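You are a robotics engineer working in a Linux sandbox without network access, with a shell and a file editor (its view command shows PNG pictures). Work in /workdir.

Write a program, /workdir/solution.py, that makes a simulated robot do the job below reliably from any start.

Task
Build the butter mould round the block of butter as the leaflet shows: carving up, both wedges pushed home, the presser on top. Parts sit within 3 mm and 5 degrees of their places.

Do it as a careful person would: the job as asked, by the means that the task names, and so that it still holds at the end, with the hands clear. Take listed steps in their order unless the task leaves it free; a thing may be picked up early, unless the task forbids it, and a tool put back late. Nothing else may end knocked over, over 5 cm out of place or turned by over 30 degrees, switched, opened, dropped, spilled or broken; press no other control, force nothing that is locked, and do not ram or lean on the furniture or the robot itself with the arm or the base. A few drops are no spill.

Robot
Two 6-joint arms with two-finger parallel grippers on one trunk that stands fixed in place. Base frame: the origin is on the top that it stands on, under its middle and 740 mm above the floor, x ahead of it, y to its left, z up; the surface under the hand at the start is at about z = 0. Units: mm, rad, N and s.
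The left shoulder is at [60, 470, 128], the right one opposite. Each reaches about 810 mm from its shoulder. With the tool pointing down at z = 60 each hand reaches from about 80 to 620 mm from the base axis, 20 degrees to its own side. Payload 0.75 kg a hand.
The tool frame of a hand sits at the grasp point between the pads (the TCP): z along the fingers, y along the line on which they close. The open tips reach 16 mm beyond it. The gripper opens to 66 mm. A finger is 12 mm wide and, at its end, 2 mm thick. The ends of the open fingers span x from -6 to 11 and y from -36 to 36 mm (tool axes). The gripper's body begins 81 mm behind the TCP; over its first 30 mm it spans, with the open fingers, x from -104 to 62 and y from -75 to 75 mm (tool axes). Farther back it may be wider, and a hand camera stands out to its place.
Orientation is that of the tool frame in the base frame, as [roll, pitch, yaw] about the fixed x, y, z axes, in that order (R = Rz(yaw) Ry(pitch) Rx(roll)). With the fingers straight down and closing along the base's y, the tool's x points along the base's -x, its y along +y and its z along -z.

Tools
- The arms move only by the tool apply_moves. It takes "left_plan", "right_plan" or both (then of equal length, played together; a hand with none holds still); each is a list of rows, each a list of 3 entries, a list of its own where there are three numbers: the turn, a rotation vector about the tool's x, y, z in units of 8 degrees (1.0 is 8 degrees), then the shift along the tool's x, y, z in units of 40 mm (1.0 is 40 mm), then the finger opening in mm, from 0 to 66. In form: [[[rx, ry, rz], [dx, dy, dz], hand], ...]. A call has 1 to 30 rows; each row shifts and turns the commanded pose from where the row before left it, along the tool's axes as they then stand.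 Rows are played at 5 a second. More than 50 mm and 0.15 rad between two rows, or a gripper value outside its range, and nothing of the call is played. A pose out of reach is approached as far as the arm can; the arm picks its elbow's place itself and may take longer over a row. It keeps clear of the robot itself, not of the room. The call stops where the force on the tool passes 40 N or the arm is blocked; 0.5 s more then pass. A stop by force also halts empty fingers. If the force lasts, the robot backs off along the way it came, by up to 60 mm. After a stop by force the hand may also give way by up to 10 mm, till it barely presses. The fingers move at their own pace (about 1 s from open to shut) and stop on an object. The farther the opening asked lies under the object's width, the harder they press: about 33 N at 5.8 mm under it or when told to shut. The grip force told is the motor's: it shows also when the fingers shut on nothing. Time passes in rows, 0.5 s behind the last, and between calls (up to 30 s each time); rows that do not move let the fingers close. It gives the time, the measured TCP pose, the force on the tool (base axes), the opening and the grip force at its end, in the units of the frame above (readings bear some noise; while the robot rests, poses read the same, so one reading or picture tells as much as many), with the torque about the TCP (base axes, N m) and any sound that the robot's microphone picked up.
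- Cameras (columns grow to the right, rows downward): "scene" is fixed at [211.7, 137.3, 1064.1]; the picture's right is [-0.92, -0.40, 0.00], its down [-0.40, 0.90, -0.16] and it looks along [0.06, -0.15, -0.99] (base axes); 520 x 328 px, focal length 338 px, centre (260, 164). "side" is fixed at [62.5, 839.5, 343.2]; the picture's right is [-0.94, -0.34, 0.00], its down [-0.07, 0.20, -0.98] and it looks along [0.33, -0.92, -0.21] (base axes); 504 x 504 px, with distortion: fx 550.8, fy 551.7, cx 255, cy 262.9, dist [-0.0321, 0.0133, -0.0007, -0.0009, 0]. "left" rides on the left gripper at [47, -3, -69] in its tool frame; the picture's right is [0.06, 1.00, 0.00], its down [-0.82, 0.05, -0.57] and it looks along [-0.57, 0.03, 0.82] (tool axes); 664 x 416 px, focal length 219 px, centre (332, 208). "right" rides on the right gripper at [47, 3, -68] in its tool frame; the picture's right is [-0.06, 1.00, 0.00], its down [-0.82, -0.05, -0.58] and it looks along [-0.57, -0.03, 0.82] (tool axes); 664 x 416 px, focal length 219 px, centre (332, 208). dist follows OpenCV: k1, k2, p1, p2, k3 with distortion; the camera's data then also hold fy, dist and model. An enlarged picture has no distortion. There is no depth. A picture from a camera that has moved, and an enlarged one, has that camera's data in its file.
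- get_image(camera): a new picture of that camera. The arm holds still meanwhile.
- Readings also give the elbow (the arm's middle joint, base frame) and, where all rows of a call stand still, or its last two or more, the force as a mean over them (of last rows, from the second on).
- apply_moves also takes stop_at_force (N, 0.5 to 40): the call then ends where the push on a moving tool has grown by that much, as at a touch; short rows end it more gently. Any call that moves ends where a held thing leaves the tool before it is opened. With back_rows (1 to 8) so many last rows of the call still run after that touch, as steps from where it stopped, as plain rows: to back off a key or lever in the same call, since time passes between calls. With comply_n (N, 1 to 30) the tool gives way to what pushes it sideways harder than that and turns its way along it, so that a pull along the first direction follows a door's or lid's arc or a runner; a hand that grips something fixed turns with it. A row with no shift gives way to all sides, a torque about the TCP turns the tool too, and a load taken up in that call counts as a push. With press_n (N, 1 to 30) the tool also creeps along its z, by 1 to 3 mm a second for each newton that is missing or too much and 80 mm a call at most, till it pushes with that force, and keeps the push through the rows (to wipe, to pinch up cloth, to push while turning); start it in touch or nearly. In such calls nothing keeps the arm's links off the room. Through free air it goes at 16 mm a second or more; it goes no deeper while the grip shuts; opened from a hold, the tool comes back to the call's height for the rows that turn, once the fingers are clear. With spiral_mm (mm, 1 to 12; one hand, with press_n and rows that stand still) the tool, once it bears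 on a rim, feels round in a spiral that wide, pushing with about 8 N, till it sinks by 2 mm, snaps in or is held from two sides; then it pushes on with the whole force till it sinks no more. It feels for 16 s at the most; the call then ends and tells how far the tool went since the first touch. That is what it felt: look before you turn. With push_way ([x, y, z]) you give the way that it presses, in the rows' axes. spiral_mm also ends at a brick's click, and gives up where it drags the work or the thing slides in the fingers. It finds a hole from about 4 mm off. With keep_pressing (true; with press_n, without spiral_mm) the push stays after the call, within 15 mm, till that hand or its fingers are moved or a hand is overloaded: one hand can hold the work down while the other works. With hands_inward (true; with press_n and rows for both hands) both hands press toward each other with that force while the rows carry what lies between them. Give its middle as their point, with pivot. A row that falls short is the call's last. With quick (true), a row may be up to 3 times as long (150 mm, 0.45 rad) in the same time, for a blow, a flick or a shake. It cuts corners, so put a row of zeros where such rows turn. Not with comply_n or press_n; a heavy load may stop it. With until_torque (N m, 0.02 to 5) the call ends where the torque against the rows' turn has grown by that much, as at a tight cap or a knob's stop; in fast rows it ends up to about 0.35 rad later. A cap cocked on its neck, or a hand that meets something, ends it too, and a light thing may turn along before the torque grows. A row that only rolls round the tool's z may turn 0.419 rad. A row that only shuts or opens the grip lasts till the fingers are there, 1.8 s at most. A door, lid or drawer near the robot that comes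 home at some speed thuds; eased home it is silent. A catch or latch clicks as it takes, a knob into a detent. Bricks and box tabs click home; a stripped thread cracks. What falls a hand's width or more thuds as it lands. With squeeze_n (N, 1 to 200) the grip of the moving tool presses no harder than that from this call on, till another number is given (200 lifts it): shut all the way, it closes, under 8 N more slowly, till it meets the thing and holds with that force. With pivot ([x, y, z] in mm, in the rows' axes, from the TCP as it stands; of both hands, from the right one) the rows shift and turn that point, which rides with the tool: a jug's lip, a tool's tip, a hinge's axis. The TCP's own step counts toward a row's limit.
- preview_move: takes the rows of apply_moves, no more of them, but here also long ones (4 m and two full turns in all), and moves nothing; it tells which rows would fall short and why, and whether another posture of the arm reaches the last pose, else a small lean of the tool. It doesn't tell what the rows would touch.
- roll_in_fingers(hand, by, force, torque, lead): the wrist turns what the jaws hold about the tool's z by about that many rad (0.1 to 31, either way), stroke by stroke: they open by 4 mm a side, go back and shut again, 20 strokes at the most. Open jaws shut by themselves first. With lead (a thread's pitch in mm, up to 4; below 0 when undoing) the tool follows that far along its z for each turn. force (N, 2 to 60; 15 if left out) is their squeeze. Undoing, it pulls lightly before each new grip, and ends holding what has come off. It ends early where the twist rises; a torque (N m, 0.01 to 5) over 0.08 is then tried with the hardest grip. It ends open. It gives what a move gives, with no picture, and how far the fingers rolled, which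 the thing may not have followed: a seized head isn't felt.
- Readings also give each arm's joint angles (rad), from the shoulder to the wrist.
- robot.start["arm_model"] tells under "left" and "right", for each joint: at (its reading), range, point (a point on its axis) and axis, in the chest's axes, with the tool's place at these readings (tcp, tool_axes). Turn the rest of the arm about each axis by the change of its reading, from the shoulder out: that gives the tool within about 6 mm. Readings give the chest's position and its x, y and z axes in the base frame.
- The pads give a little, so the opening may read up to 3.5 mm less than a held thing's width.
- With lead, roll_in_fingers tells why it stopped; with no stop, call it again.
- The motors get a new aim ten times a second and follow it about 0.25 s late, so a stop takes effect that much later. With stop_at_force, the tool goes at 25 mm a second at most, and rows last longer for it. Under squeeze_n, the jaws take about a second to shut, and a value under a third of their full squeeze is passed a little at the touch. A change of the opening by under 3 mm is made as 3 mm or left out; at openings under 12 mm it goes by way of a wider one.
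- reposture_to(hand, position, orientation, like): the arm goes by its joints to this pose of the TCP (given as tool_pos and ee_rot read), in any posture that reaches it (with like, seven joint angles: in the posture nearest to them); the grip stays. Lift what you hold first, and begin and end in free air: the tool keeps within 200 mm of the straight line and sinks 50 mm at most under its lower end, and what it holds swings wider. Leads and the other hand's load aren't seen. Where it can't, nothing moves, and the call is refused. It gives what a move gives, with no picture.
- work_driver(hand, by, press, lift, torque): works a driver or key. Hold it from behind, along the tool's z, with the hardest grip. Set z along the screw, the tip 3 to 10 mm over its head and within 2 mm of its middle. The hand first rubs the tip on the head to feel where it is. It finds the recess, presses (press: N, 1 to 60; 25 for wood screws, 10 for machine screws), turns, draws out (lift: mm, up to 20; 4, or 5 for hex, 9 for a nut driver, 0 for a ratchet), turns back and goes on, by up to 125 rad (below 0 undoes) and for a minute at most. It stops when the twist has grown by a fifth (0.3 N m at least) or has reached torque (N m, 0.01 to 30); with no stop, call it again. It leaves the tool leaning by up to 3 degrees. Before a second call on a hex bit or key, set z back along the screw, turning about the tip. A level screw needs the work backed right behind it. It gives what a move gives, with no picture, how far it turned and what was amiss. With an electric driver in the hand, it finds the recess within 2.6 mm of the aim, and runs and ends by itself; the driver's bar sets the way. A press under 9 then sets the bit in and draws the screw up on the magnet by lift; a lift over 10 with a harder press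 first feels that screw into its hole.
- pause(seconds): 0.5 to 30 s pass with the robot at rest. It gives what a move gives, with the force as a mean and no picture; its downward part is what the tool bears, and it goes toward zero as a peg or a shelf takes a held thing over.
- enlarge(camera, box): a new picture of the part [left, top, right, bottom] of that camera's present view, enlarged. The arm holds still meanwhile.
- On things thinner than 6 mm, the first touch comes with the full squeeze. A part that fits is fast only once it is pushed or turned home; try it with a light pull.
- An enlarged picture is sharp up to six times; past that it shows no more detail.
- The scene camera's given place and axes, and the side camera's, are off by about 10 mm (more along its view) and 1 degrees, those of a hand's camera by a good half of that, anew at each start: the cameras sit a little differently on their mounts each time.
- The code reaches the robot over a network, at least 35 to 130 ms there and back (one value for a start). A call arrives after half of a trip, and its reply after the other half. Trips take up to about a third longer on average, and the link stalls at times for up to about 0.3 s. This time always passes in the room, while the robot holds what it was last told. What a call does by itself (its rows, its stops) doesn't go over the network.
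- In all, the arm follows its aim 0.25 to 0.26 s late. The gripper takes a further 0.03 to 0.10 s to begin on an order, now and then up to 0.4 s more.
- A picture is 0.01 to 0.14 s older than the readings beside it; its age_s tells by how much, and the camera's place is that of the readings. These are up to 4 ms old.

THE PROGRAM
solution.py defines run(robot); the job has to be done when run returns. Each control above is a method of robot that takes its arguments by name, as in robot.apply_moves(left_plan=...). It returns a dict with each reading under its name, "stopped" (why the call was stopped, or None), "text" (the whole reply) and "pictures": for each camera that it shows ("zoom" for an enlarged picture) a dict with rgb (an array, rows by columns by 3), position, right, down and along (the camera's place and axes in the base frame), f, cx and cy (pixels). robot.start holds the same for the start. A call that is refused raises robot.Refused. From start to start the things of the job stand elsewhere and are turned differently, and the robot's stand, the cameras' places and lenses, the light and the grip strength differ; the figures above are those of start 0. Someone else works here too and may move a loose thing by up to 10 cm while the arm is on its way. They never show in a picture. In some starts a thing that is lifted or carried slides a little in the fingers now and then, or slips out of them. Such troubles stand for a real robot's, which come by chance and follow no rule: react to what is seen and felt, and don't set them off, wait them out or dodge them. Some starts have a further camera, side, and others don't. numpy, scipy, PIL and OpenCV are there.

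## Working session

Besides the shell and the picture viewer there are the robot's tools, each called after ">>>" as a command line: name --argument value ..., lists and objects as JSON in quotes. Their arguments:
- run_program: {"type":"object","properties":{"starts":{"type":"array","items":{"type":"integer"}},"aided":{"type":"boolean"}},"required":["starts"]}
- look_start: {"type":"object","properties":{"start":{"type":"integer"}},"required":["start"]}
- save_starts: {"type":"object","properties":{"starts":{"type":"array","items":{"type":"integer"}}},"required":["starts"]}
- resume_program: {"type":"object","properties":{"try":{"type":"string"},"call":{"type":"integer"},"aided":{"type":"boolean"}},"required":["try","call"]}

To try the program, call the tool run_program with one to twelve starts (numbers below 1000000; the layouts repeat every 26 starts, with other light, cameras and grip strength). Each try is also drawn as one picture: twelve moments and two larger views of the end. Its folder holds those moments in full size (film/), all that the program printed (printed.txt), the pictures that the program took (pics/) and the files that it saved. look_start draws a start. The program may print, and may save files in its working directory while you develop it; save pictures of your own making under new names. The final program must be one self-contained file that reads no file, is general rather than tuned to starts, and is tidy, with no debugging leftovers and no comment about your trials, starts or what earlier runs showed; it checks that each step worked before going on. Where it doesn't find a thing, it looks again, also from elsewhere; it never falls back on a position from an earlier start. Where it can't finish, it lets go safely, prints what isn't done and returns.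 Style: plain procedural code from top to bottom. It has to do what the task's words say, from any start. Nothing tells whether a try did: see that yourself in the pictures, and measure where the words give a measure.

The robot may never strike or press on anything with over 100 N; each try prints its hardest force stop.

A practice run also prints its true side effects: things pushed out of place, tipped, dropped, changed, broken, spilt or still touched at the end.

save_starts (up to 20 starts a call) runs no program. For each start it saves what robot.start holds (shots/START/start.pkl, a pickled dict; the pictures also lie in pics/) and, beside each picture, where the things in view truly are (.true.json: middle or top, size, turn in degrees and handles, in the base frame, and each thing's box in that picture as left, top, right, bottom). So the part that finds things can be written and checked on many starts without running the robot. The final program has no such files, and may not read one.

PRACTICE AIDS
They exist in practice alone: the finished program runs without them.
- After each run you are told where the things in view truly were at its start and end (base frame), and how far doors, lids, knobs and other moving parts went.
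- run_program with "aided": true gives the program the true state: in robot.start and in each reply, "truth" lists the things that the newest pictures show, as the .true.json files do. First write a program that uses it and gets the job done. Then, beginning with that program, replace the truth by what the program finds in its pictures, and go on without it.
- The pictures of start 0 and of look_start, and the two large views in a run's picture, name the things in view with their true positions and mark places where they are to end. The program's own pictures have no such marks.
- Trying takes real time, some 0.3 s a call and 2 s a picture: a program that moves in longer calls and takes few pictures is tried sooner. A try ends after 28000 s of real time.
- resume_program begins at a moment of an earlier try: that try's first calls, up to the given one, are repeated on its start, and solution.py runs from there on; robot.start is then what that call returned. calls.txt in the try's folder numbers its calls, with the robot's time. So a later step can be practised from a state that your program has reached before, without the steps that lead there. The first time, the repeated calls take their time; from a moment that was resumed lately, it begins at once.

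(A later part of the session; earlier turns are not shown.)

```bash
cd /workdir; cat src/40_motion* src/50_look*
```

```text
# ---------------------------------------------------------------- moving an arm

# q: the joints as read. aim: where the last order would leave them in free air. side: the way each joint
# last moved. errors: what the six readings and the shoulder's place are off by, and spread: the covariance
# of that. bias: how the true tool pose is turned and shifted beyond that, where the hand now is.
ARM = {hand: dict(side=np.zeros(6), opening=66, load=None, errors=np.zeros(9), bias=np.eye(4),
                  spread=np.diag([0.015, 0.02, 0.02, 0.04, 0.04, 0.04, 5, 5, 1]) ** 2) for hand in HANDS}
LINK = {}
# The parts that may lie any way up; and those that have to be looked for, with the pose last known.
FALLEN, LOST = set(), {}
# How far a hand may be from where even a well known arm puts it.
HAND_LEEWAY = np.array([2.5, 2.5, 2.5, 0.012, 0.012, 0.012])


class Trouble(Exception):
    """A step did not work."""


def model_pose(hand, q, errors):
    return shift(*errors[6:]) @ tool_at(hand, q + errors[:6])


def true_pose(hand, q):
    tool, bias = model_pose(hand, q, ARM[hand]['errors']), ARM[hand]['bias']
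    return frame(bias[:3, :3] @ tool[:3, :3], tool[:3, 3] + bias[:3, 3])


def reach(hand, tool):
    """Joint readings at which the hand truly has this pose, or None."""
    bias, errors = ARM[hand]['bias'], ARM[hand]['errors']
    q = joints_for(hand, frame(bias[:3, :3].T @ tool[:3, :3], tool[:3, 3] - bias[:3, 3] - errors[6:]))
    if q is None or np.any(q - errors[:6] < JOINT_LOW) or np.any(q - errors[:6] > JOINT_HIGH):
        return None
    return q - errors[:6]


def hand_doubt(hand):
    """How each error of the arm moves the hand where it now is, and the covariance of the hand's pose."""
    arm = ARM[hand]
    back = inv(model_pose(hand, arm['q'], arm['errors']))
    slopes = np.transpose([to_steps(back @ model_pose(hand, arm['q'], arm['errors'] + step)) * 1e4
                           for step in np.eye(9) / 1e4])
    return slopes, slopes @ arm['spread'] @ slopes.T + np.diag(HAND_LEEWAY ** 2)


def learn(hand, lasting):
    """Take over the hand's pose as the cameras saw it: for this place, or also as a lesson on the arm's errors."""
    arm, seen = ARM[hand], world(hand)
    if lasting:
        slopes, doubt = hand_doubt(hand)
        gain = arm['spread'] @ slopes.T @ inv(doubt)
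        arm['errors'] = arm['errors'] + gain @ to_steps(inv(model_pose(hand, arm['q'], arm['errors'])) @ seen)
        arm['spread'] = arm['spread'] - gain @ slopes @ arm['spread']
    tool = model_pose(hand, arm['q'], arm['errors'])
    arm['bias'] = frame(seen[:3, :3] @ tool[:3, :3].T, seen[:3, 3] - tool[:3, 3])


def note(reply):
    """Take over the readings of a reply."""
    for hand in HANDS:
        if hand + '_tool_pos' in reply:
            arm = ARM[hand]
            arm['q'], arm['gap'] = np.delete(reply[hand + '_joint angles'], 2), reply[hand + '_finger_gap']
            arm['force'] = np.array(reply[hand + '_wrist_force'])
            put(hand, None, true_pose(hand, arm['q']), GRIPPER)
            put(hand + ' finger 1', hand, shift(y=arm['gap'] / 2), FINGER)
            put(hand + ' finger 2', hand, shift(y=-arm['gap'] / 2), mirrored(FINGER, 1, -1)[len(FINGER):])


def order_for(hand, q, side):
    """The pose to command so that the joints come to rest at q, allowing for sag and friction."""
    upper, lower = np.sin(q[1] + 0.2), np.sin(q[1] + q[2])
    sag = np.array([0, 18 * upper + 12 * lower, 9.5 * lower, 0, 0, 0])
    play = np.array([3.6, 2.8, 2, 2.8, 2.3, 5]) + 0.4 * abs(sag)
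    return tool_at(hand, q + (side * play - sag) / 1000)


def lose(part):
    LOST[part] = world(part)
    attach(part, None, NOWHERE)


def holds(hand):
    return -4.5 < ARM[hand]['gap'] - ARM[hand]['width'] < 2.5


def drive(hand, path, pace=1.0, **options):
    """Take the arm through a list of joint angles. Returns why it was stopped, or None."""
    arm = ARM[hand]
    orders = [order_for(hand, arm['aim'], arm['side'])]
    for q in path:
        moves = ((q - arm['aim']) * arm['side'] > 0) | (abs(q - arm['aim']) > 0.002)
        arm['side'] = np.where(moves, np.sign(q - arm['aim']), arm['side'])
        arm['aim'] = np.where(moves, q, arm['aim'])
        orders += between(orders[-1], order_for(hand, arm['aim'], arm['side']), 48 * pace, 0.145 * pace)
    rows = []
    for before, after in zip(orders, orders[1:] + orders[-1:]):
        steps = to_steps(inv(before) @ after)
        rows.append([(steps[3:] / np.radians(8)).tolist(), (steps[:3] / 40).tolist(), arm['opening']])
    for some in np.array_split(np.arange(len(rows)), len(rows) // 30 + 1):
        reply = LINK['robot'].apply_moves(**{hand + '_plan': [rows[k] for k in some]}, **options)
        note(reply)
        if reply['stopped']:
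            arm.update(aim=arm['q'], side=np.zeros(6))
        for each in HANDS:
            if ARM[each]['load'] and (not holds(each) or 'left the tool' in str(reply['stopped']) and each == hand):
                part, ARM[each]['load'] = ARM[each]['load'], None
                lose(part)
                raise Trouble(f'the {kind(part)} slipped out of the {each} hand')
        if reply['stopped']:
            return reply['stopped']
    return None


def straight(hand, start, goal, mm=8):
    """Joint angles along the straight way between two tool poses, or None if it leaves the reach."""
    path = [reach(hand, tool) for tool in between(start, goal, mm, mm / 200)]
    if any(q is None for q in path) or abs(np.diff(path + path[-1:], axis=0)).max() > 0.5:
        return None
    return path


def aimed(hand):
    """The true pose that the hand is heading for."""
    return true_pose(hand, ARM[hand]['aim'])


def push_to(hand, goal, mm=8, **options):
    """Aim the hand at a pose along a straight line, even if something holds it back."""
    path = straight(hand, aimed(hand), goal, mm)
    if path is None:
        raise Trouble(f'the {hand} hand cannot reach that far')
    return drive(hand, path, **options)


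def miss_of(hand, goal):
    """Points that matter, in the tool's axes: the foot of its load, or the jaws. And how far they are off."""
    points = oblong(-8, 8, -30, 30, 13)
    if ARM[hand]['load']:
        points = carry(inv(world(hand)) @ world(ARM[hand]['load']), foot_of(ARM[hand]['load']))
    return points, carry(world(hand), points) - carry(goal, points)


def allow_for(hand, points, miss):
    """Put a miss down to errors of the joints, so that the next move makes up for it. Each joint that
    moves brings in a small error of its own, so as few of them are used as will do."""
    q = ARM[hand]['q']
    moved = [carry(true_pose(hand, q + step), points) - carry(true_pose(hand, q), points) for step in np.eye(6) / 1e3]
    slopes, miss = (np.array(moved) * (1, 1, 0.5)).reshape(6, -1).T * 1e3, (miss * (1, 1, 0.5)).ravel()
    options = []
    for used in itertools.product((0, 1), repeat=6):
        some = slopes * used
        error = np.linalg.solve(some.T @ some + 4e3 * np.eye(6), some.T @ miss)
        options.append((norm(miss - some @ error) ** 2 + norm(0.002 * some) ** 2 + 4e3 * error @ error, error))
    error = min(options, key=lambda option: option[0])[1]
    ARM[hand]['aim'] = ARM[hand]['aim'] + 0.85 * error
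    return error.any()


def go_to(hand, goal, mm=12, within=1.5):
    """Bring the hand to a pose through free air, in a straight line, and correct what it falls short."""
    for tries_left in range(5, -1, -1):
        stopped = push_to(hand, goal, mm)
        points, miss = miss_of(hand, goal)
        if stopped or norm(miss.mean(0)) > 9:
            raise Trouble(f'the {hand} hand met something')
        if norm(miss * (1, 1, 0.5), axis=1).max() < within or not tries_left or not allow_for(hand, points, miss):
            return


def set_fingers(hand, opening, **options):
    ARM[hand]['opening'] = float(opening)
    drive(hand, [], **options)


# ---------------------------------------------------------------- keeping clear

def box_points(box, spacing):
    """Points over the surface of a box."""
    axes = [np.linspace(low, high, int((high - low) / spacing) + 2) for low, high in np.reshape(box, (3, 2))]
    points = np.stack(np.meshgrid(*axes), -1).reshape(-1, 3)
    return points[np.any((points == points.min(0)) | (points == points.max(0)), 1)]


def finger_points():
    rings = np.concatenate([np.linspace(low, high, count, endpoint=False) for low, high, count
                            in zip(FINGER_OUTLINES, FINGER_OUTLINES[1:], (7, 3, 2))])
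    return np.r_[rings, (rings + np.roll(rings, 1, 1)) / 2].reshape(-1, 3)


FINGER_POINTS = finger_points()
BODY_POINTS = np.concatenate([box_points(box, 35) for box in GRIPPER_BOXES])
# The robot's own post, the far end of its working space, and the round feet of its arms.
FIXED_BOXES = [(np.eye(4), box) for box in ((-50, 50, -50, 50, 0, 40), (-25, 25, -25, 25, 0, 1100),
                                            (770, 900, -1500, 1500, 0, 500))]
FIXED_BOXES += [(shift(*SHOULDER[hand][:2]) @ rot_z(turn), box) for hand in HANDS
                for turn in np.radians(range(0, 180, 30)) for box in ((-112, 112, -30, 30, 0, 87), (-58, 58, -15, 15, 0, 160))]


def jaw_points(opening):
    finger = FINGER_POINTS + (0, opening / 2, 0)
    return np.r_[finger, finger * (1, -1, 1)]


def hand_points(opening):
    return np.r_[jaw_points(opening)[::2], BODY_POINTS]


def thing_points(name, pose):
    return carry(pose, np.concatenate([box_points(box, 15) for box in BOXES[kind(name)]]))


def hand_boxes(tool, opening):
    boxes = list(GRIPPER_BOXES)
    for points in np.split(FINGER_POINTS[:len(FINGER_POINTS) // 2], 4):
        low, high = points.min(0) + (0, opening / 2, -6), points.max(0) + (2, opening / 2 + 2, 0)
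        boxes += [(low[0], high[0], y0, y1, low[2], high[2]) for y0, y1 in ((low[1], high[1]), (-high[1], -low[1]))]
    return [(tool, box) for box in boxes]


def arm_boxes(hand, q):
    elbow, wrist, _ = arm_links(hand, q)
    boxes = []
    for start, end in ((SHOULDER[hand], elbow), (elbow, wrist)):
        way = end - start
        pose = shift(*start) @ rot_z(np.arctan2(way[1], way[0])) @ rot_y(np.arctan2(norm(way[:2]), way[2]))
        boxes.append((pose, (-45, 45, -50, 50, -30, norm(way) + 35)))
    return boxes


def thing_boxes(names):
    return [(world(name), box) for name in names for box in BOXES[kind(name)]]


def surroundings(hand, leave_out=(), other_arm=True):
    """All that this hand has to keep clear of, as (pose, box)."""
    boxes = list(FIXED_BOXES)
    names = things()
    if other_arm:
        other = OTHER[hand]
        boxes += arm_boxes(other, ARM[other]['q']) + hand_boxes(world(other), ARM[other]['gap'])
        names += things(other)
    return boxes + thing_boxes(name for name in names if name not in leave_out)


def distance_to(boxes, points):
    """For each row of points, the least distance to the boxes."""
    least = np.full(len(points), 1e3)
    middle = points.mean(1)
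    radius = norm(points - middle[:, None], axis=2).max()
    for pose, box in boxes:
        low, high = np.array(box[::2]), np.array(box[1::2])
        centre, half = carry(pose, (low + high) / 2), (high - low) / 2
        near = norm(np.maximum(abs((middle - centre) @ pose[:3, :3]) - half, 0), axis=1) < radius + 60
        if near.any():
            out = abs((points[near] - centre) @ pose[:3, :3]) - half
            distance = np.sqrt(np.sum(np.maximum(out, 0) ** 2, 2)) + np.minimum(out.max(2), 0)
            least[near] = np.minimum(least[near], distance.min(1))
    return least


def clearance(hand, path, points, boxes, table=True):
    """For each posture, the room left round the arm and round these points of its tool."""
    outline = np.array([carry(true_pose(hand, q), points) for q in path])
    limbs = np.array([np.linspace(*arm_links(hand, q)[:2], 7) for q in path])
    room = np.minimum(distance_to(boxes, outline), distance_to(boxes, limbs) - 45)
    return np.minimum(room, outline[..., 2].min(1)) if table else room


def joint_line(start, goal, step=0.03):
    count = int(np.max(abs(goal - start) * (1, 1, 0.8, 0.5, 0.6, 0.3)) / step) + 1
    return list(np.linspace(start, goal, count + 1)[1:])


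def find_route(hand, goal):
    """Postures that lead from here to the goal with room to spare, or None."""
    arm = ARM[hand]
    points = hand_points(arm['gap'])
    if arm['load']:
        points = np.r_[points, thing_points(arm['load'], inv(world(hand)) @ world(arm['load']))]
    boxes, start = surroundings(hand), arm['q']
    ends = np.array([start, goal])
    room_at_ends = np.minimum(clearance(hand, ends, points, boxes), 25) - 2

    def is_free(a, b):
        """The wanted room is 25 mm, less only near the two ends."""
        line = np.array(joint_line(a, b))
        wanted = np.minimum((room_at_ends + 45 * norm(line[:, None] - ends, axis=2)).min(1), 25)
        return all(np.all(clearance(hand, line[k::4], points, boxes) > wanted[k::4])
                   for k in range(min(4, len(line))))

    trees = [[[start]], [[goal]]]
    for attempt in range(400):
        grown, other = trees[attempt % 2], trees[1 - attempt % 2]
        way = grown[0]
        if attempt:
            if attempt < 7 or RANDOM.random() < 0.5:
                way = grown[-1 if attempt < 7 else RANDOM.integers(len(grown))]
                rise = (0, 0, 45) if attempt < 7 else RANDOM.normal((0, 0, 35), 30)
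                step = reach(hand, shift(*rise) @ true_pose(hand, way[-1]))
            else:
                target = start + (goal - start) * RANDOM.random()
                target += RANDOM.normal((0, -0.3, 0, 0, 0, 0), (0.3, 0.35, 0.35, 0.15, 0.35, 0.4))
                target = np.clip(target, JOINT_LOW, JOINT_HIGH)
                way = min(grown, key=lambda branch: norm(branch[-1] - target))
                step = way[-1] + (target - way[-1]) * min(1, RANDOM.uniform(0.1, 0.7) / norm(target - way[-1]))
            if step is None or not is_free(way[-1], step):
                continue
            way = way + [step]
            grown.append(way)
        rest = min(other, key=lambda branch: norm(branch[-1] - way[-1]))
        if is_free(way[-1], rest[-1]):
            stops = (way + rest[::-1])[::-1 if attempt % 2 else 1]
            route = [stops.pop(0)]
            while stops:
                far = next((k for k in range(len(stops) - 1, 0, -1) if is_free(route[-1], stops[k])), 0)
                route.append(stops[far])
                stops = stops[far + 1:]
            return route
    return None


def travel(hand, goal):
    """Take the arm to a posture, round whatever is in the way."""
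    ARM[hand]['bias'] = np.eye(4)
    route = find_route(hand, goal)
    if route is None:
        raise Trouble(f'no clear way for the {hand} hand')
    path = []
    for start, end in zip(route, route[1:]):
        count = len(joint_line(start, end, 0.04 if ARM[hand]['load'] else 0.055)) + 2
        share = np.arange(1, count + 1) / count
        path += list(start + np.outer(share - 0.1 * np.sin(2 * np.pi * share), end - start))
    if drive(hand, path):
        raise Trouble(f'the {hand} hand met something')
    ARM[hand]['aim'] = ARM[hand]['q']


# ---------------------------------------------------------------- looking

# Leeways: the likely size of shifts along x, y, z and of turns about them.
GRIP_LEEWAY = (2, 0.5, 2, 0.025, 0.04, 0.015)
LOOSE = (2, 2, 2, 0.03, 0.02, 0.03)
# The play of a part in its rack or in the mould.
PLAY = {
    'plate': (0.4, 0.4, 0.1, 0.002, 0.002, 0.008), 'butter': (2, 2, 1, 0.01, 0.01, 0.03),
    'side board': (0.3, 0.3, 0.1, 0.02, 0.001, 0.002), 'end board': (0.4, 0.4, 0.1, 0.01, 0.01, 0.01),
    'wedge': (0.7, 1.5, 1, 0.04, 0.02, 0.03), 'tie bar': (0.7, 0.7, 0.2, 0.01, 0.003, 0.01),
    'presser': (1, 1, 1, 0.01, 0.01, 0.01),
}
# The whole view of each hand's camera.
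WHOLE = {}


def leeway(name, mm):
    """How far a thing on the table may be from where it is thought to be. The butter may rest on its slab's rim."""
    if name in FALLEN:
        return np.array([1, 1, 1, 0.015, 0.015, 0.015]) * max(mm, 2)
    return (mm, mm, 3, 0.07, 0.04, mm / 80) if name == 'butter' else (mm, mm, 0.05, 0.001, 0.001, mm / 80)


def camera_pose(picture):
    u, _, v = np.linalg.svd(np.transpose([picture['right'], picture['down'], picture['along']]))
    return frame(u @ v, picture['position'])


def view_of(camera, picture):
    return dict(camera=camera + ' camera', rgb=np.asarray(picture['rgb'], np.float32), f=picture['f'],
                centre=np.array([picture['cx'], picture['cy']]))


def zoom_box(whole, points, margin):
    """The part of a camera's whole view that holds these points, with a margin in mm round them."""
    size = np.array(whole['rgb'].shape[1::-1])
    pixels, depth = project(whole, points)
    border = margin * whole['f'] / np.maximum(depth, 30)[:, None] + 3
    low, high = np.clip((pixels - border).min(0), 0, size), np.clip((pixels + border).max(0), 0, size)
    half = size * np.clip(max((high - low) / size), 1 / 6, 1) / 2
    middle = np.clip((low + high) / 2, half, size - half)
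    return np.r_[middle - half, middle + half].round().astype(int).tolist()


def take(camera, points=None, margin=0):
    """A new picture, enlarged round the points if there are any."""
    robot = LINK['robot']
    if points is None:
        return view_of(camera, robot.get_image(camera=camera)['pictures'][camera])
    box = zoom_box(WHOLE[camera], points, margin)
    return view_of(camera, robot.enlarge(camera=camera, box=box)['pictures']['zoom'])


def wake(robot):
    """Read the start, and find out from the fingers how each hand's camera sits."""
    LINK['robot'] = robot
    note(robot.start)
    WHOLE.update({hand: view_of(hand, robot.start['pictures'][hand]) for hand in HANDS})
    put('scene camera', None, camera_pose(robot.start['pictures']['scene']))
    for hand in HANDS:
        arm, camera = ARM[hand], hand + ' camera'
        arm['aim'] = arm['q']
        put(camera, hand, inv(world(hand)) @ camera_pose(robot.start['pictures'][hand]))
        tips = carry(world(hand), np.array([[0, y, z] for y in (-45, 45) for z in (16, -20)]))
        sights = [(take(hand, tips, 15), [hand + ' finger 1', hand + ' finger 2'])]
        motion = best_motion(sights, world(hand), steps_grid(x=(14, 1.4), y=(14, 1.4), z=(14, 2)), 1.1)
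        move_node(camera, inv(motion) @ world(camera))
        fit(sights, {camera: (5, 5, 5, 0.006, 0.006, 0.006)}, (8, 5, 3, 2, 1.5, 1), {camera: NODES[camera]['home']})


def lock_on(hand, view, names, doubt):
    """Shift the hand's supposed pose so that the things roughly match its picture. Returns by how much."""
    middle, eye = corners_of(names).mean(0), world(hand + ' camera')
    way = (middle - eye[:3, 3]) / norm(middle - eye[:3, 3])
    side = np.cross(eye[:3, 1], way)
    pivot = frame(np.c_[side / norm(side), np.cross(way, side) / norm(side), way], middle)
    for extent in (doubt, doubt / 4):
        turn = min(extent / 300, 0.1)
        steps = steps_grid(x=(extent, extent / 7), y=(extent, extent / 7), z=(extent / 2, extent / 2),
                           rz=(turn, turn / 3))
        move_node(hand, inv(best_motion([(view, names)], pivot, steps, extent / 10 + 0.3)) @ world(hand))
    return norm((carry(world(hand + ' camera') @ inv(eye), middle) - middle) @ pivot[:3, :2])


def find_slip(sights, hand, extents):
    """Shift the supposed place of a hand's load between its fingers so that it matches the pictures."""
    grip, sights = hand + ' grip', [(view, [ARM[hand]['load']]) for view, _ in sights]
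    for extent in extents:
        steps = steps_grid(x=(extent, extent / 7), z=(extent, extent / 7), ry=(extent / 45, extent / 450))
        move_node(grip, best_motion(sights, world(grip), steps, extent / 10) @ world(grip))
    steps = steps_grid(x=(2, 1), y=(2, 1), z=(2, 1), rx=(0.21, 0.03))
    move_node(grip, best_motion(sights, world(grip), steps, 0.6) @ world(grip))


def shake(sights, name, node, scatter):
    """Fit one thing again from several starting poses, in case it has settled on the wrong edges."""
    sights, start, fits = [(dict(view), [name]) for view, _ in sights], NODES[node]['pose'], []
    middle = shift(*carry(inv(world(node)), corners_of([name]).mean(0)))
    for size in (0, *[1] * 9):
        NODES[node]['pose'] = start @ middle @ from_steps(size * RANDOM.normal(0, scatter)) @ inv(middle)
        share = fit(sights, {node: scatter}, (4, 2.5, 1.5), {node: start})[name]
        fits.append((share - 0.03 * size, NODES[node]['pose']))
    NODES[node]['pose'] = max(fits, key=lambda pair: pair[0])[1]


def base_of(name):
    """The thing on the table, or the hand, that carries this one."""
    while NODES[name]['parent'] is not None:
        name = NODES[name]['parent']
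    return name


def look(hands, name, doubt, also=None):
    """Fit the hands, a thing and what carries it to new pictures from these hands' cameras.

    doubt is how far off, in mm, the hands may be; also names a further thing to fit.
    Returns whether the pictures show it all as expected.
    """
    base, holder = base_of(name), base_of('butter')
    NODES['butter']['solids'] = butter(ARM[holder]['gap'] if holder in HANDS else 53)
    names = list(dict.fromkeys(things(base) + (things(also) if also else [])))
    free, expected = {hand: hand_doubt(hand)[1] for hand in hands}, {}
    standing = [each for each in names if NODES[each]['parent'] is None]
    for each in names:
        if base_of(each) in HANDS:
            free[NODES[each]['parent']] = GRIP_LEEWAY
        elif each == name and base == 'bed':
            free[each] = LOOSE
        elif each not in standing:
            free[each], expected[each] = PLAY[kind(each)], NODES[each]['home']
    points = corners_of(names)
    if base in HANDS and base not in hands:
        names += [base + ' finger 1', base + ' finger 2']
    sights = [(take(hand, points, doubt + 8), names) for hand in hands]
    before = {node: NODES[node]['pose'] for node in [*free, *standing]}
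    best = (0, before)
    for attempt, scale in enumerate((0.5, 1, 1.6)):
        set_poses(before)
        room = 1
        if attempt or doubt > 5:
            jumps = [lock_on(hand, view, things(also or base), max(doubt, 10) * scale)
                     for hand, (view, _) in zip(hands, sights)]
            room = max(3, min(jumps) - 4)
        if attempt and base in HANDS:
            find_slip(sights, base, (45, 12, 3)[2 - attempt:])
        free |= {each: leeway(each, room) for each in standing}
        share = fit(sights, free, expected=before | expected)
        if name not in standing and share[name] < 0.72 and share['all'] > 0.7:
            node = name if name in free else NODES[name]['parent']
            shake(sights, name, node, free[node])
            share = fit(sights, free, (1.5, 1), before | expected)
        score = min(share[name] + 0.1, *[view['share'] for view, _ in sights])
        if score > best[0]:
            best = (score, {node: NODES[node]['pose'] for node in before})
        if score > 0.75:
            break
    set_poses(best[1] if best[0] > 0.5 else before)
    for hand in hands:
        learn(hand, standing and doubt > 5 and best[0] > 0.75)
    return best[0] > 0.5
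```

```bash
cd /workdir; cat src/60_survey*
```

```text
# ---------------------------------------------------------------- finding the things on the table

CELL = 4
SPOTS = np.stack(np.meshgrid(np.arange(-40, 860, CELL), np.arange(-780, 780, CELL), [TABLE_TOP],
                             indexing='ij'), -1)[:, :, 0]
# How far the tints of a stuff may stray in light and shade.
STRAY = np.array([0.33, 0.085, 0.035])
PARKED = np.array([-0.1, -0.6, 1.8, 0, 2.0, 0])
OVERVIEWS = [np.array([swing, *bends, 0, 2.05, 0]) for swing, *bends in (
    (0.7, -0.25, 1.35), (0.3, -0.6, 1.8), (0.3, 0.15, 0.95), (1.1, -0.25, 1.35), (-0.4, -0.25, 1.35), (0.8, 0.15, 0.95))]
STOCK = {
    'leaflet': {}, 'bed': {},
    'long rack': {'side board 1': shift(y=-26, z=8), 'side board 2': shift(y=26, z=8)},
    'short rack': {'end board 1': shift(y=-26, z=8), 'end board 2': shift(y=26, z=8)},
    'wedge rack': {'wedge 1': shift(x=-31, z=8), 'wedge 2': shift(x=31, z=8)},
    'butter': {}, 'plate': {}, 'presser': {}, 'tie bar 1': {}, 'tie bar 2': {},
}


def panorama(camera, count):
    """A camera's whole view, made of count x count enlarged pictures."""
    whole = take(camera)
    size = np.array(whole['rgb'].shape[1::-1])
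    view = dict(whole, f=whole['f'] * count, centre=whole['centre'] * count,
                rgb=cv2.resize(whole['rgb'], None, fx=count, fy=count))
    for corner in np.array(list(itertools.product(range(count), repeat=2))):
        box = np.r_[np.floor(size * corner / count), np.ceil(size * (corner + 1) / count)].astype(int).tolist()
        tile = view_of(camera, LINK['robot'].enlarge(camera=camera, box=box)['pictures']['zoom'])
        scale = view['f'] / tile['f']
        warp = np.c_[scale * np.eye(2), view['centre'] - 0.5 - scale * (tile['centre'] - 0.5)]
        cv2.warpAffine(tile['rgb'], warp, view['rgb'].shape[1::-1], view['rgb'], borderMode=cv2.BORDER_TRANSPARENT)
    return view


def tints_at(view, points):
    pixels = (project(view, points)[0] - 0.5).astype(np.float32)
    return np.log(cv2.remap(cv2.GaussianBlur(view['rgb'], (0, 0), 1), pixels, None, cv2.INTER_LINEAR) + 6) @ TINTS.T


def stuff_map(view):
    """For each spot and each stuff: from -1 (not that) to 1 (that), 0 where nothing can be told."""
    pixels, depth = project(view, SPOTS)
    seen, tints = inside(view, pixels) & (depth > 50), tints_at(view, SPOTS)
    table = np.median(tints[seen & (tints[..., 1] < np.percentile(tints[seen, 1], 30))], 0)
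    usual = (LOG_COLOUR - LOG_COLOUR[0]) @ TINTS.T + table
    likeness = dict(zip(STUFFS, np.exp(-0.25 * np.sum(((tints - usual[:, None, None]) / STRAY) ** 2, -1))))
    bare = cv2.erode((seen & (likeness['table'] > 0.5)).astype(np.uint8), np.ones((7, 7)))
    if bare.any():
        seen &= cv2.dilate(cv2.fillConvexPoly(bare, cv2.convexHull(cv2.findNonZero(bare)), 1), np.ones((9, 9))) > 0
    likeness['walnut'] = likeness['hole'] = likeness['walnut'] + likeness['hole']
    likeness['table'] += likeness['white'] / 2
    likeness['pin'] = 0 * bare
    share = np.stack([likeness[stuff] for stuff in STUFFS], -1)
    share /= np.maximum(share.max(-1, keepdims=True), 0.1)
    return (2 * share - 1) * (seen * (1 - share[..., STUFFS.index('black')]))[..., None]


def footprint(view, name):
    """The spots that a thing covers as this camera sees it, with their stuffs, and the spots just round them."""
    names, eye = things(name), world(view['camera'])[:3, 3]
    corners = corners_of(names)
    shadow = eye + (corners - eye) * np.minimum(eye[2] / np.maximum(eye[2] - corners[:, 2:], 1), 4)
    cells = (shadow - SPOTS[0, 0])[:, :2] / CELL
    low, high = (cells.min(0) - 4).astype(int), (cells.max(0) + 5).astype(int)
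    cells = np.mgrid[low[0]:high[0], low[1]:high[1]].reshape(2, -1).T
    stuff = cast(view, project(view, SPOTS[0, 0] + CELL * np.c_[cells, 0 * cells[:, 0]])[0], names)[2]
    away = cv2.distanceTransform((stuff == 0).reshape(high - low).astype(np.uint8), cv2.DIST_L2, 3).ravel()
    return cells[stuff > 0], stuff[stuff > 0], cells[(away > 1.2) & (away < 3.5)]


def map_values(odds, cells, stuff):
    return odds[np.clip(cells[..., 0], 0, odds.shape[0] - 1), np.clip(cells[..., 1], 0, odds.shape[1] - 1), stuff]


def slide(view, odds, name, pose, extent):
    """Shift a thing from this pose to where its colours match best. Returns the match and the new pose."""
    move_node(name, pose)
    cells, stuff, round_it = footprint(view, name)
    if not len(cells):
        return -1, pose
    step = 1 + len(cells) // 300
    shifts = np.mgrid[-extent:extent + 1, -extent:extent + 1].reshape(2, -1, 1).transpose(1, 2, 0)
    match = (map_values(odds, cells[::step] + shifts, stuff[::step]).mean(1)
             + map_values(odds, round_it[::1 + len(round_it) // 200] + shifts, 0).mean(1)) / 2
    return match.max(), shift(*CELL * shifts[match.argmax(), 0]) @ pose


def likely_poses(view, odds, name, former):
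    """The poses on the table at which a thing's colours match, best first, each with its match."""
    solids, box = [solid for each in things(name) for solid in NODES[each]['solids']], BOXES[kind(name)][0]
    size = np.sqrt((box[1] - box[0]) * (box[3] - box[2])) / CELL
    heat = odds[..., list({STUFFS.index(solid['stuff']) for solid in solids})].max(-1)
    heat = cv2.GaussianBlur(np.maximum(heat, 0), (0, 0), size / 3)
    peaks = np.argwhere((heat == cv2.dilate(heat, np.ones((int(size), int(size))))) & (heat > 0.2))
    eye, height = world(view['camera'])[:3, 3], max(box[5] for box in BOXES[kind(name)]) / 2
    turns = heading(former) + np.radians(range(-30, 31, 15) if name == 'leaflet' else range(-90, 90, 15))
    found = []
    for peak in sorted(peaks.tolist(), key=lambda cell: -heat[tuple(cell)])[:7]:
        spot = SPOTS[tuple(peak)] + (eye - SPOTS[tuple(peak)]) * height / eye[2]
        poses, extent = [shift(*spot[:2]) @ rot_z(turn) for turn in turns], int(size / 2) + 2
        for turn in (0.13, 0.06, 0.03, 0.015, 0):
            match, pose = max((slide(view, odds, name, pose, extent) for pose in poses), key=lambda pair: pair[0])
            poses, extent = [pose @ rot_z(sign * turn) for sign in (-1, 0, 1)], 4
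        found.append((match, pose))
    return sorted(found, key=lambda pair: -pair[0])


def is_carved(view, name):
    """Whether both ends of a plate's top are patterned."""
    spots = np.stack(np.meshgrid(np.arange(22, 46), np.arange(-16, 17), [15]), -1)[:, :, 0]
    return min(tints_at(view, carry(world(name), spots * (sign, 1, 1)))[..., 0].std() for sign in (-1, 1)) > 0.1


def see_grooves(view, board):
    """Turn a side board's model round if the notches of its grooves show on its other face."""
    spots = np.array([[[x + step, y, 85] for x in (-65, 65) for step in (-2, 0, 2)] for y in (-3.5, 3.5)])
    notched, plain = tints_at(view, carry(world(board), spots))[..., 0].mean(1)
    if notched > plain:
        NODES[board].update({key: NODES[board][key] @ HALF_TURN for key in ('pose', 'home')})


def is_there(view, name):
    """Whether a picture shows a thing at or very near the place where it is thought to be."""
    former = world(name)
    share = fit([(view, things(name))], {name: leeway(name, 4)})['all']
    move_node(name, former)
    return share > 0.6


def search(view, wanted):
    """Look for these things in a picture of the table. Returns the ones that it does not show well."""
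    odds = stuff_map(view)
    former = {name: world(name) for name in wanted}
    for name in wanted:
        move_node(name, NOWHERE)
    missing = []
    for name in wanted:
        unexplained = cast(view, project(view, SPOTS.reshape(-1, 3))[0])[2].reshape(SPOTS.shape[:2]) == 0
        best = (0.7 if name == 'leaflet' else 1.15, NOWHERE)
        for match, pose in likely_poses(view, odds * unexplained[..., None], name, former[name])[:3]:
            move_node(name, pose)
            if match + 0.9 < best[0] or name in ('plate', 'presser') and is_carved(view, name) != (name == 'plate'):
                continue
            share = fit([(view, things(name))], {name: leeway(name, 6)}, (8, 6, 4, 2.5, 1.5))['all']
            if match + share > best[0]:
                best = (match + share, world(name))
        move_node(name, best[1])
        if best[1] is NOWHERE:
            missing.append(name)
        for board in things(name):
            if kind(board) == 'side board' and name == 'long rack' and name not in missing:
                see_grooves(view, board)
    for name in missing:
        move_node(name, former[name])
    return missing


def facets(name):
    """Points over the boxes of a thing, each with its face's normal times the area that it stands for."""
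    rows, spacing = [], np.ptp(thing_points(name, np.eye(4)), axis=0).max() / 9
    for box, axis, side in itertools.product(BOXES[kind(name)], range(3), (0, 1)):
        low, size = np.array(box[::2]), np.ptp(np.reshape(box, (3, 2)), axis=1)
        shares = [[side] if k == axis else (np.arange(count) + 0.5) / count
                  for k, count in enumerate(np.ceil(size / spacing).astype(int))]
        points = low + size * np.stack(np.meshgrid(*shares), -1).reshape(-1, 3)
        area = np.eye(3)[axis] * (2 * side - 1) * size.prod() / size[axis] / len(points)
        rows.append(np.c_[points, np.tile(area, (len(points), 1))])
    return np.hsplit(np.concatenate(rows), 2)


def evidence(view, part):
    """For each spot: how much better a part's colour suits it than what is known there, and how high that is."""
    odds, eye = stuff_map(view), world(view['camera'])[:3, 3]
    pixels = project(view, SPOTS.reshape(-1, 3))[0]
    depth, _, stuff = cast(view, pixels)
    known = np.take_along_axis(odds, stuff.reshape(*odds.shape[:2], 1), -1)[..., 0]
    gain = odds[..., STUFFS.index(NODES[part]['solids'][0]['stuff'])] - known
    return eye, np.dstack([gain, (eye[2] + depth * rays(view, pixels)[:, 2]).reshape(gain.shape)]).astype(np.float32)


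def fallen_poses(part, views):
    """Poses, any way up, in which a part would account for the colours that the known things do not."""
    (points, areas), maps = facets(part), [evidence(view, part) for view in views]
    middle, corners = points.mean(0), carry(inv(world(part)), corners_of([part]))

    def rate(turns, places):
        """Lift the poses out of the table and tell how well each one suits the pictures."""
        axes = turns.as_matrix().transpose(0, 2, 1)
        lowest = ((corners - middle) @ axes)[..., 2].min(1) + places[:, 2]
        places[:, 2] -= np.minimum(lowest, 0)
        spots, faces, total = (points - middle) @ axes + places[:, None], areas @ axes, 0
        for eye, known in maps:
            shadow = eye + (spots - eye) * eye[2] / np.maximum(eye[2] - spots[..., 2:], 50)
            gain, height = cv2.split(cv2.remap(known, ((shadow - SPOTS[0, 0])[..., 1::-1] / CELL).astype(np.float32),
                                               None, cv2.INTER_LINEAR))
            way = (eye - places) / norm(eye - places, axis=1, keepdims=True)
            total += np.sum(gain * (spots[..., 2] > height - 4) * np.maximum(faces @ way[..., None], 0)[..., 0], 1)
        return total / norm(areas, axis=1).sum() - 0.002 * places[:, 2]

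    heat = sum(np.maximum(cv2.blur(known[..., 0], (5, 5)), 0) for _, known in maps).ravel() ** 3 + 1e-9
    heat = heat * np.exp(-(norm(SPOTS - LOST[part][:3, 3], axis=2).ravel() / 300) ** 2)
    count = 6000
    places = SPOTS.reshape(-1, 3)[RANDOM.choice(len(heat), count, p=heat / heat.sum())]
    places = places + RANDOM.normal(0, 15, (count, 3))
    turns = Rotation.from_euler('xyz', np.c_[RANDOM.integers(4, size=(count, 2)) * np.pi / 2,
                                             RANDOM.uniform(0, 2 * np.pi, count)])
    best = np.argsort(-rate(turns, places))[:150]
    for size in np.geomspace(1, 0.08, 24):
        turns, places = turns[np.repeat(best, 16)], places[np.repeat(best, 16)]
        steps = RANDOM.normal(0, size, (len(places), 6)) * (RANDOM.random((len(places), 6)) < 0.5)
        steps[::16] = 0
        turns, places = Rotation.from_rotvec(0.45 * steps[:, 3:]) * turns, places + 18 * steps[:, :3]
        rating = rate(turns, places)
        best = rating.reshape(-1, 16).argmax(1) + np.arange(0, len(places), 16)
    poses, outlines = [], []
    for k in best[np.argsort(-rating[best])]:
        pose = frame(turns[k].as_matrix(), places[k]) @ shift(*-middle)
        outline = carry(pose, corners[:8])
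        if all(norm(outline[:, None] - other, axis=2).min(1).max() > 12 for other in outlines):
            poses, outlines = poses + [pose], outlines + [outline]
    return poses[:6]


def turned_over(part, pose):
    """A pose and the three others in which the part takes up the same room."""
    middle = shift(z=BOXES[kind(part)][0][5] / 2)
    return [pose @ middle @ turn @ inv(middle) for turn in (np.eye(4), HALF_TURN, rot_x(np.pi), rot_y(np.pi))]


def locate(part, views):
    """Look for a part that may lie any way up. Returns whether the pictures show it."""
    FALLEN.add(part)
    sights, fits = [(view, [part]) for view in views], []

    def try_pose(pose, spreads):
        move_node(part, pose)
        share = fit(sights, {part: leeway(part, 8)}, spreads)[part]
        return share + 0.02 * world(part)[2, 2] - 0.03 * max(-3 - corners_of([part])[:, 2].min(), 0), world(part)

    for pose in fallen_poses(part, views) + [NODES[part]['origin']]:
        fits.append(try_pose(pose, (8, 6, 4, 2.5, 1.5)))
    pose = max(fits, key=lambda pair: pair[0])[1]
    share, pose = max((try_pose(each, (4, 2.5, 1.5)) for each in turned_over(part, pose)), key=lambda pair: pair[0])
    move_node(part, pose if share > 0.55 else NOWHERE)
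    if part == 'plate' and share > 0.55:
        facing = [carry(inv(pose), world(view['camera'])[:3, 3]) for view in views]
        view, eye = max(zip(views, facing), key=lambda pair: abs(pair[1][2]) / norm(pair[1]))
        near, far = turned_over(part, pose)[::2] if eye[2] > 0 else turned_over(part, pose)[2::-2]
        move_node(part, near)
        move_node(part, near if is_carved(view, part) else far)
    return share > 0.55


def align_cameras(scene, views):
    """Make the scene camera and the hands agree on where the things are."""
    names = [name for name in things() if world(name)[2, 3] > -10]
    free = {name: leeway(name, 30) for name in names if NODES[name]['parent'] is None}
    free |= {hand: hand_doubt(hand)[1] for hand in views} | {'scene camera': (10, 10, 20, 0.017, 0.017, 0.017)}
    expected = {hand: world(hand) for hand in views} | {'scene camera': NODES['scene camera']['home']}
    sights = [(scene, names)]
    for hand, view in views.items():
        for doubt in (70, 15):
            lock_on(hand, view, names, doubt)
        if fit([(view, names)], {hand: (20, 20, 20, 0.1, 0.1, 0.1)}, (12, 8, 6, 4, 2.5))['all'] > 0.4:
            sights.append((view, names))
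        else:
            move_node(hand, expected[hand])
    fit(sights, free, (6, 4, 2.5, 1.5), expected)
    for hand, view in views.items():
        learn(hand, any(view is seen for seen, _ in sights))


def park(hand):
    if abs(ARM[hand]['q'] - PARKED).max() > 0.1:
        travel(hand, PARKED)


def survey(needed, first=False):
    """Bring the picture of the table up to date, looking from more places till the needed things are found."""
    for hand in HANDS:
        park(hand)
    scene = panorama('scene', 3)
    loose = [name for name in things() if NODES[name]['parent'] is None and name not in LOST]
    wanted = [name for name in loose if first or not is_there(scene, name)]
    for part in FALLEN.intersection(wanted):
        lose(part)
    wanted = search(scene, [name for name in wanted if name not in LOST])
    for posture in OVERVIEWS:
        if not first and not LOST and not set(wanted) & set(needed):
            break
        views = {}
        for hand in HANDS:
            if not ARM[hand]['load']:
                set_fingers(hand, 66)
                travel(hand, posture)
                views[hand] = panorama(hand, 2)
        align_cameras(scene, views)
        for view in views.values():
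            wanted = search(view, wanted)
        for part in list(LOST):
            if locate(part, [scene, *views.values()]):
                del LOST[part]
        first = False
    missing = [kind(name) for name in needed if name in wanted or name in LOST]
    if missing:
        raise Trouble('cannot find the ' + ', the '.join(missing))
```

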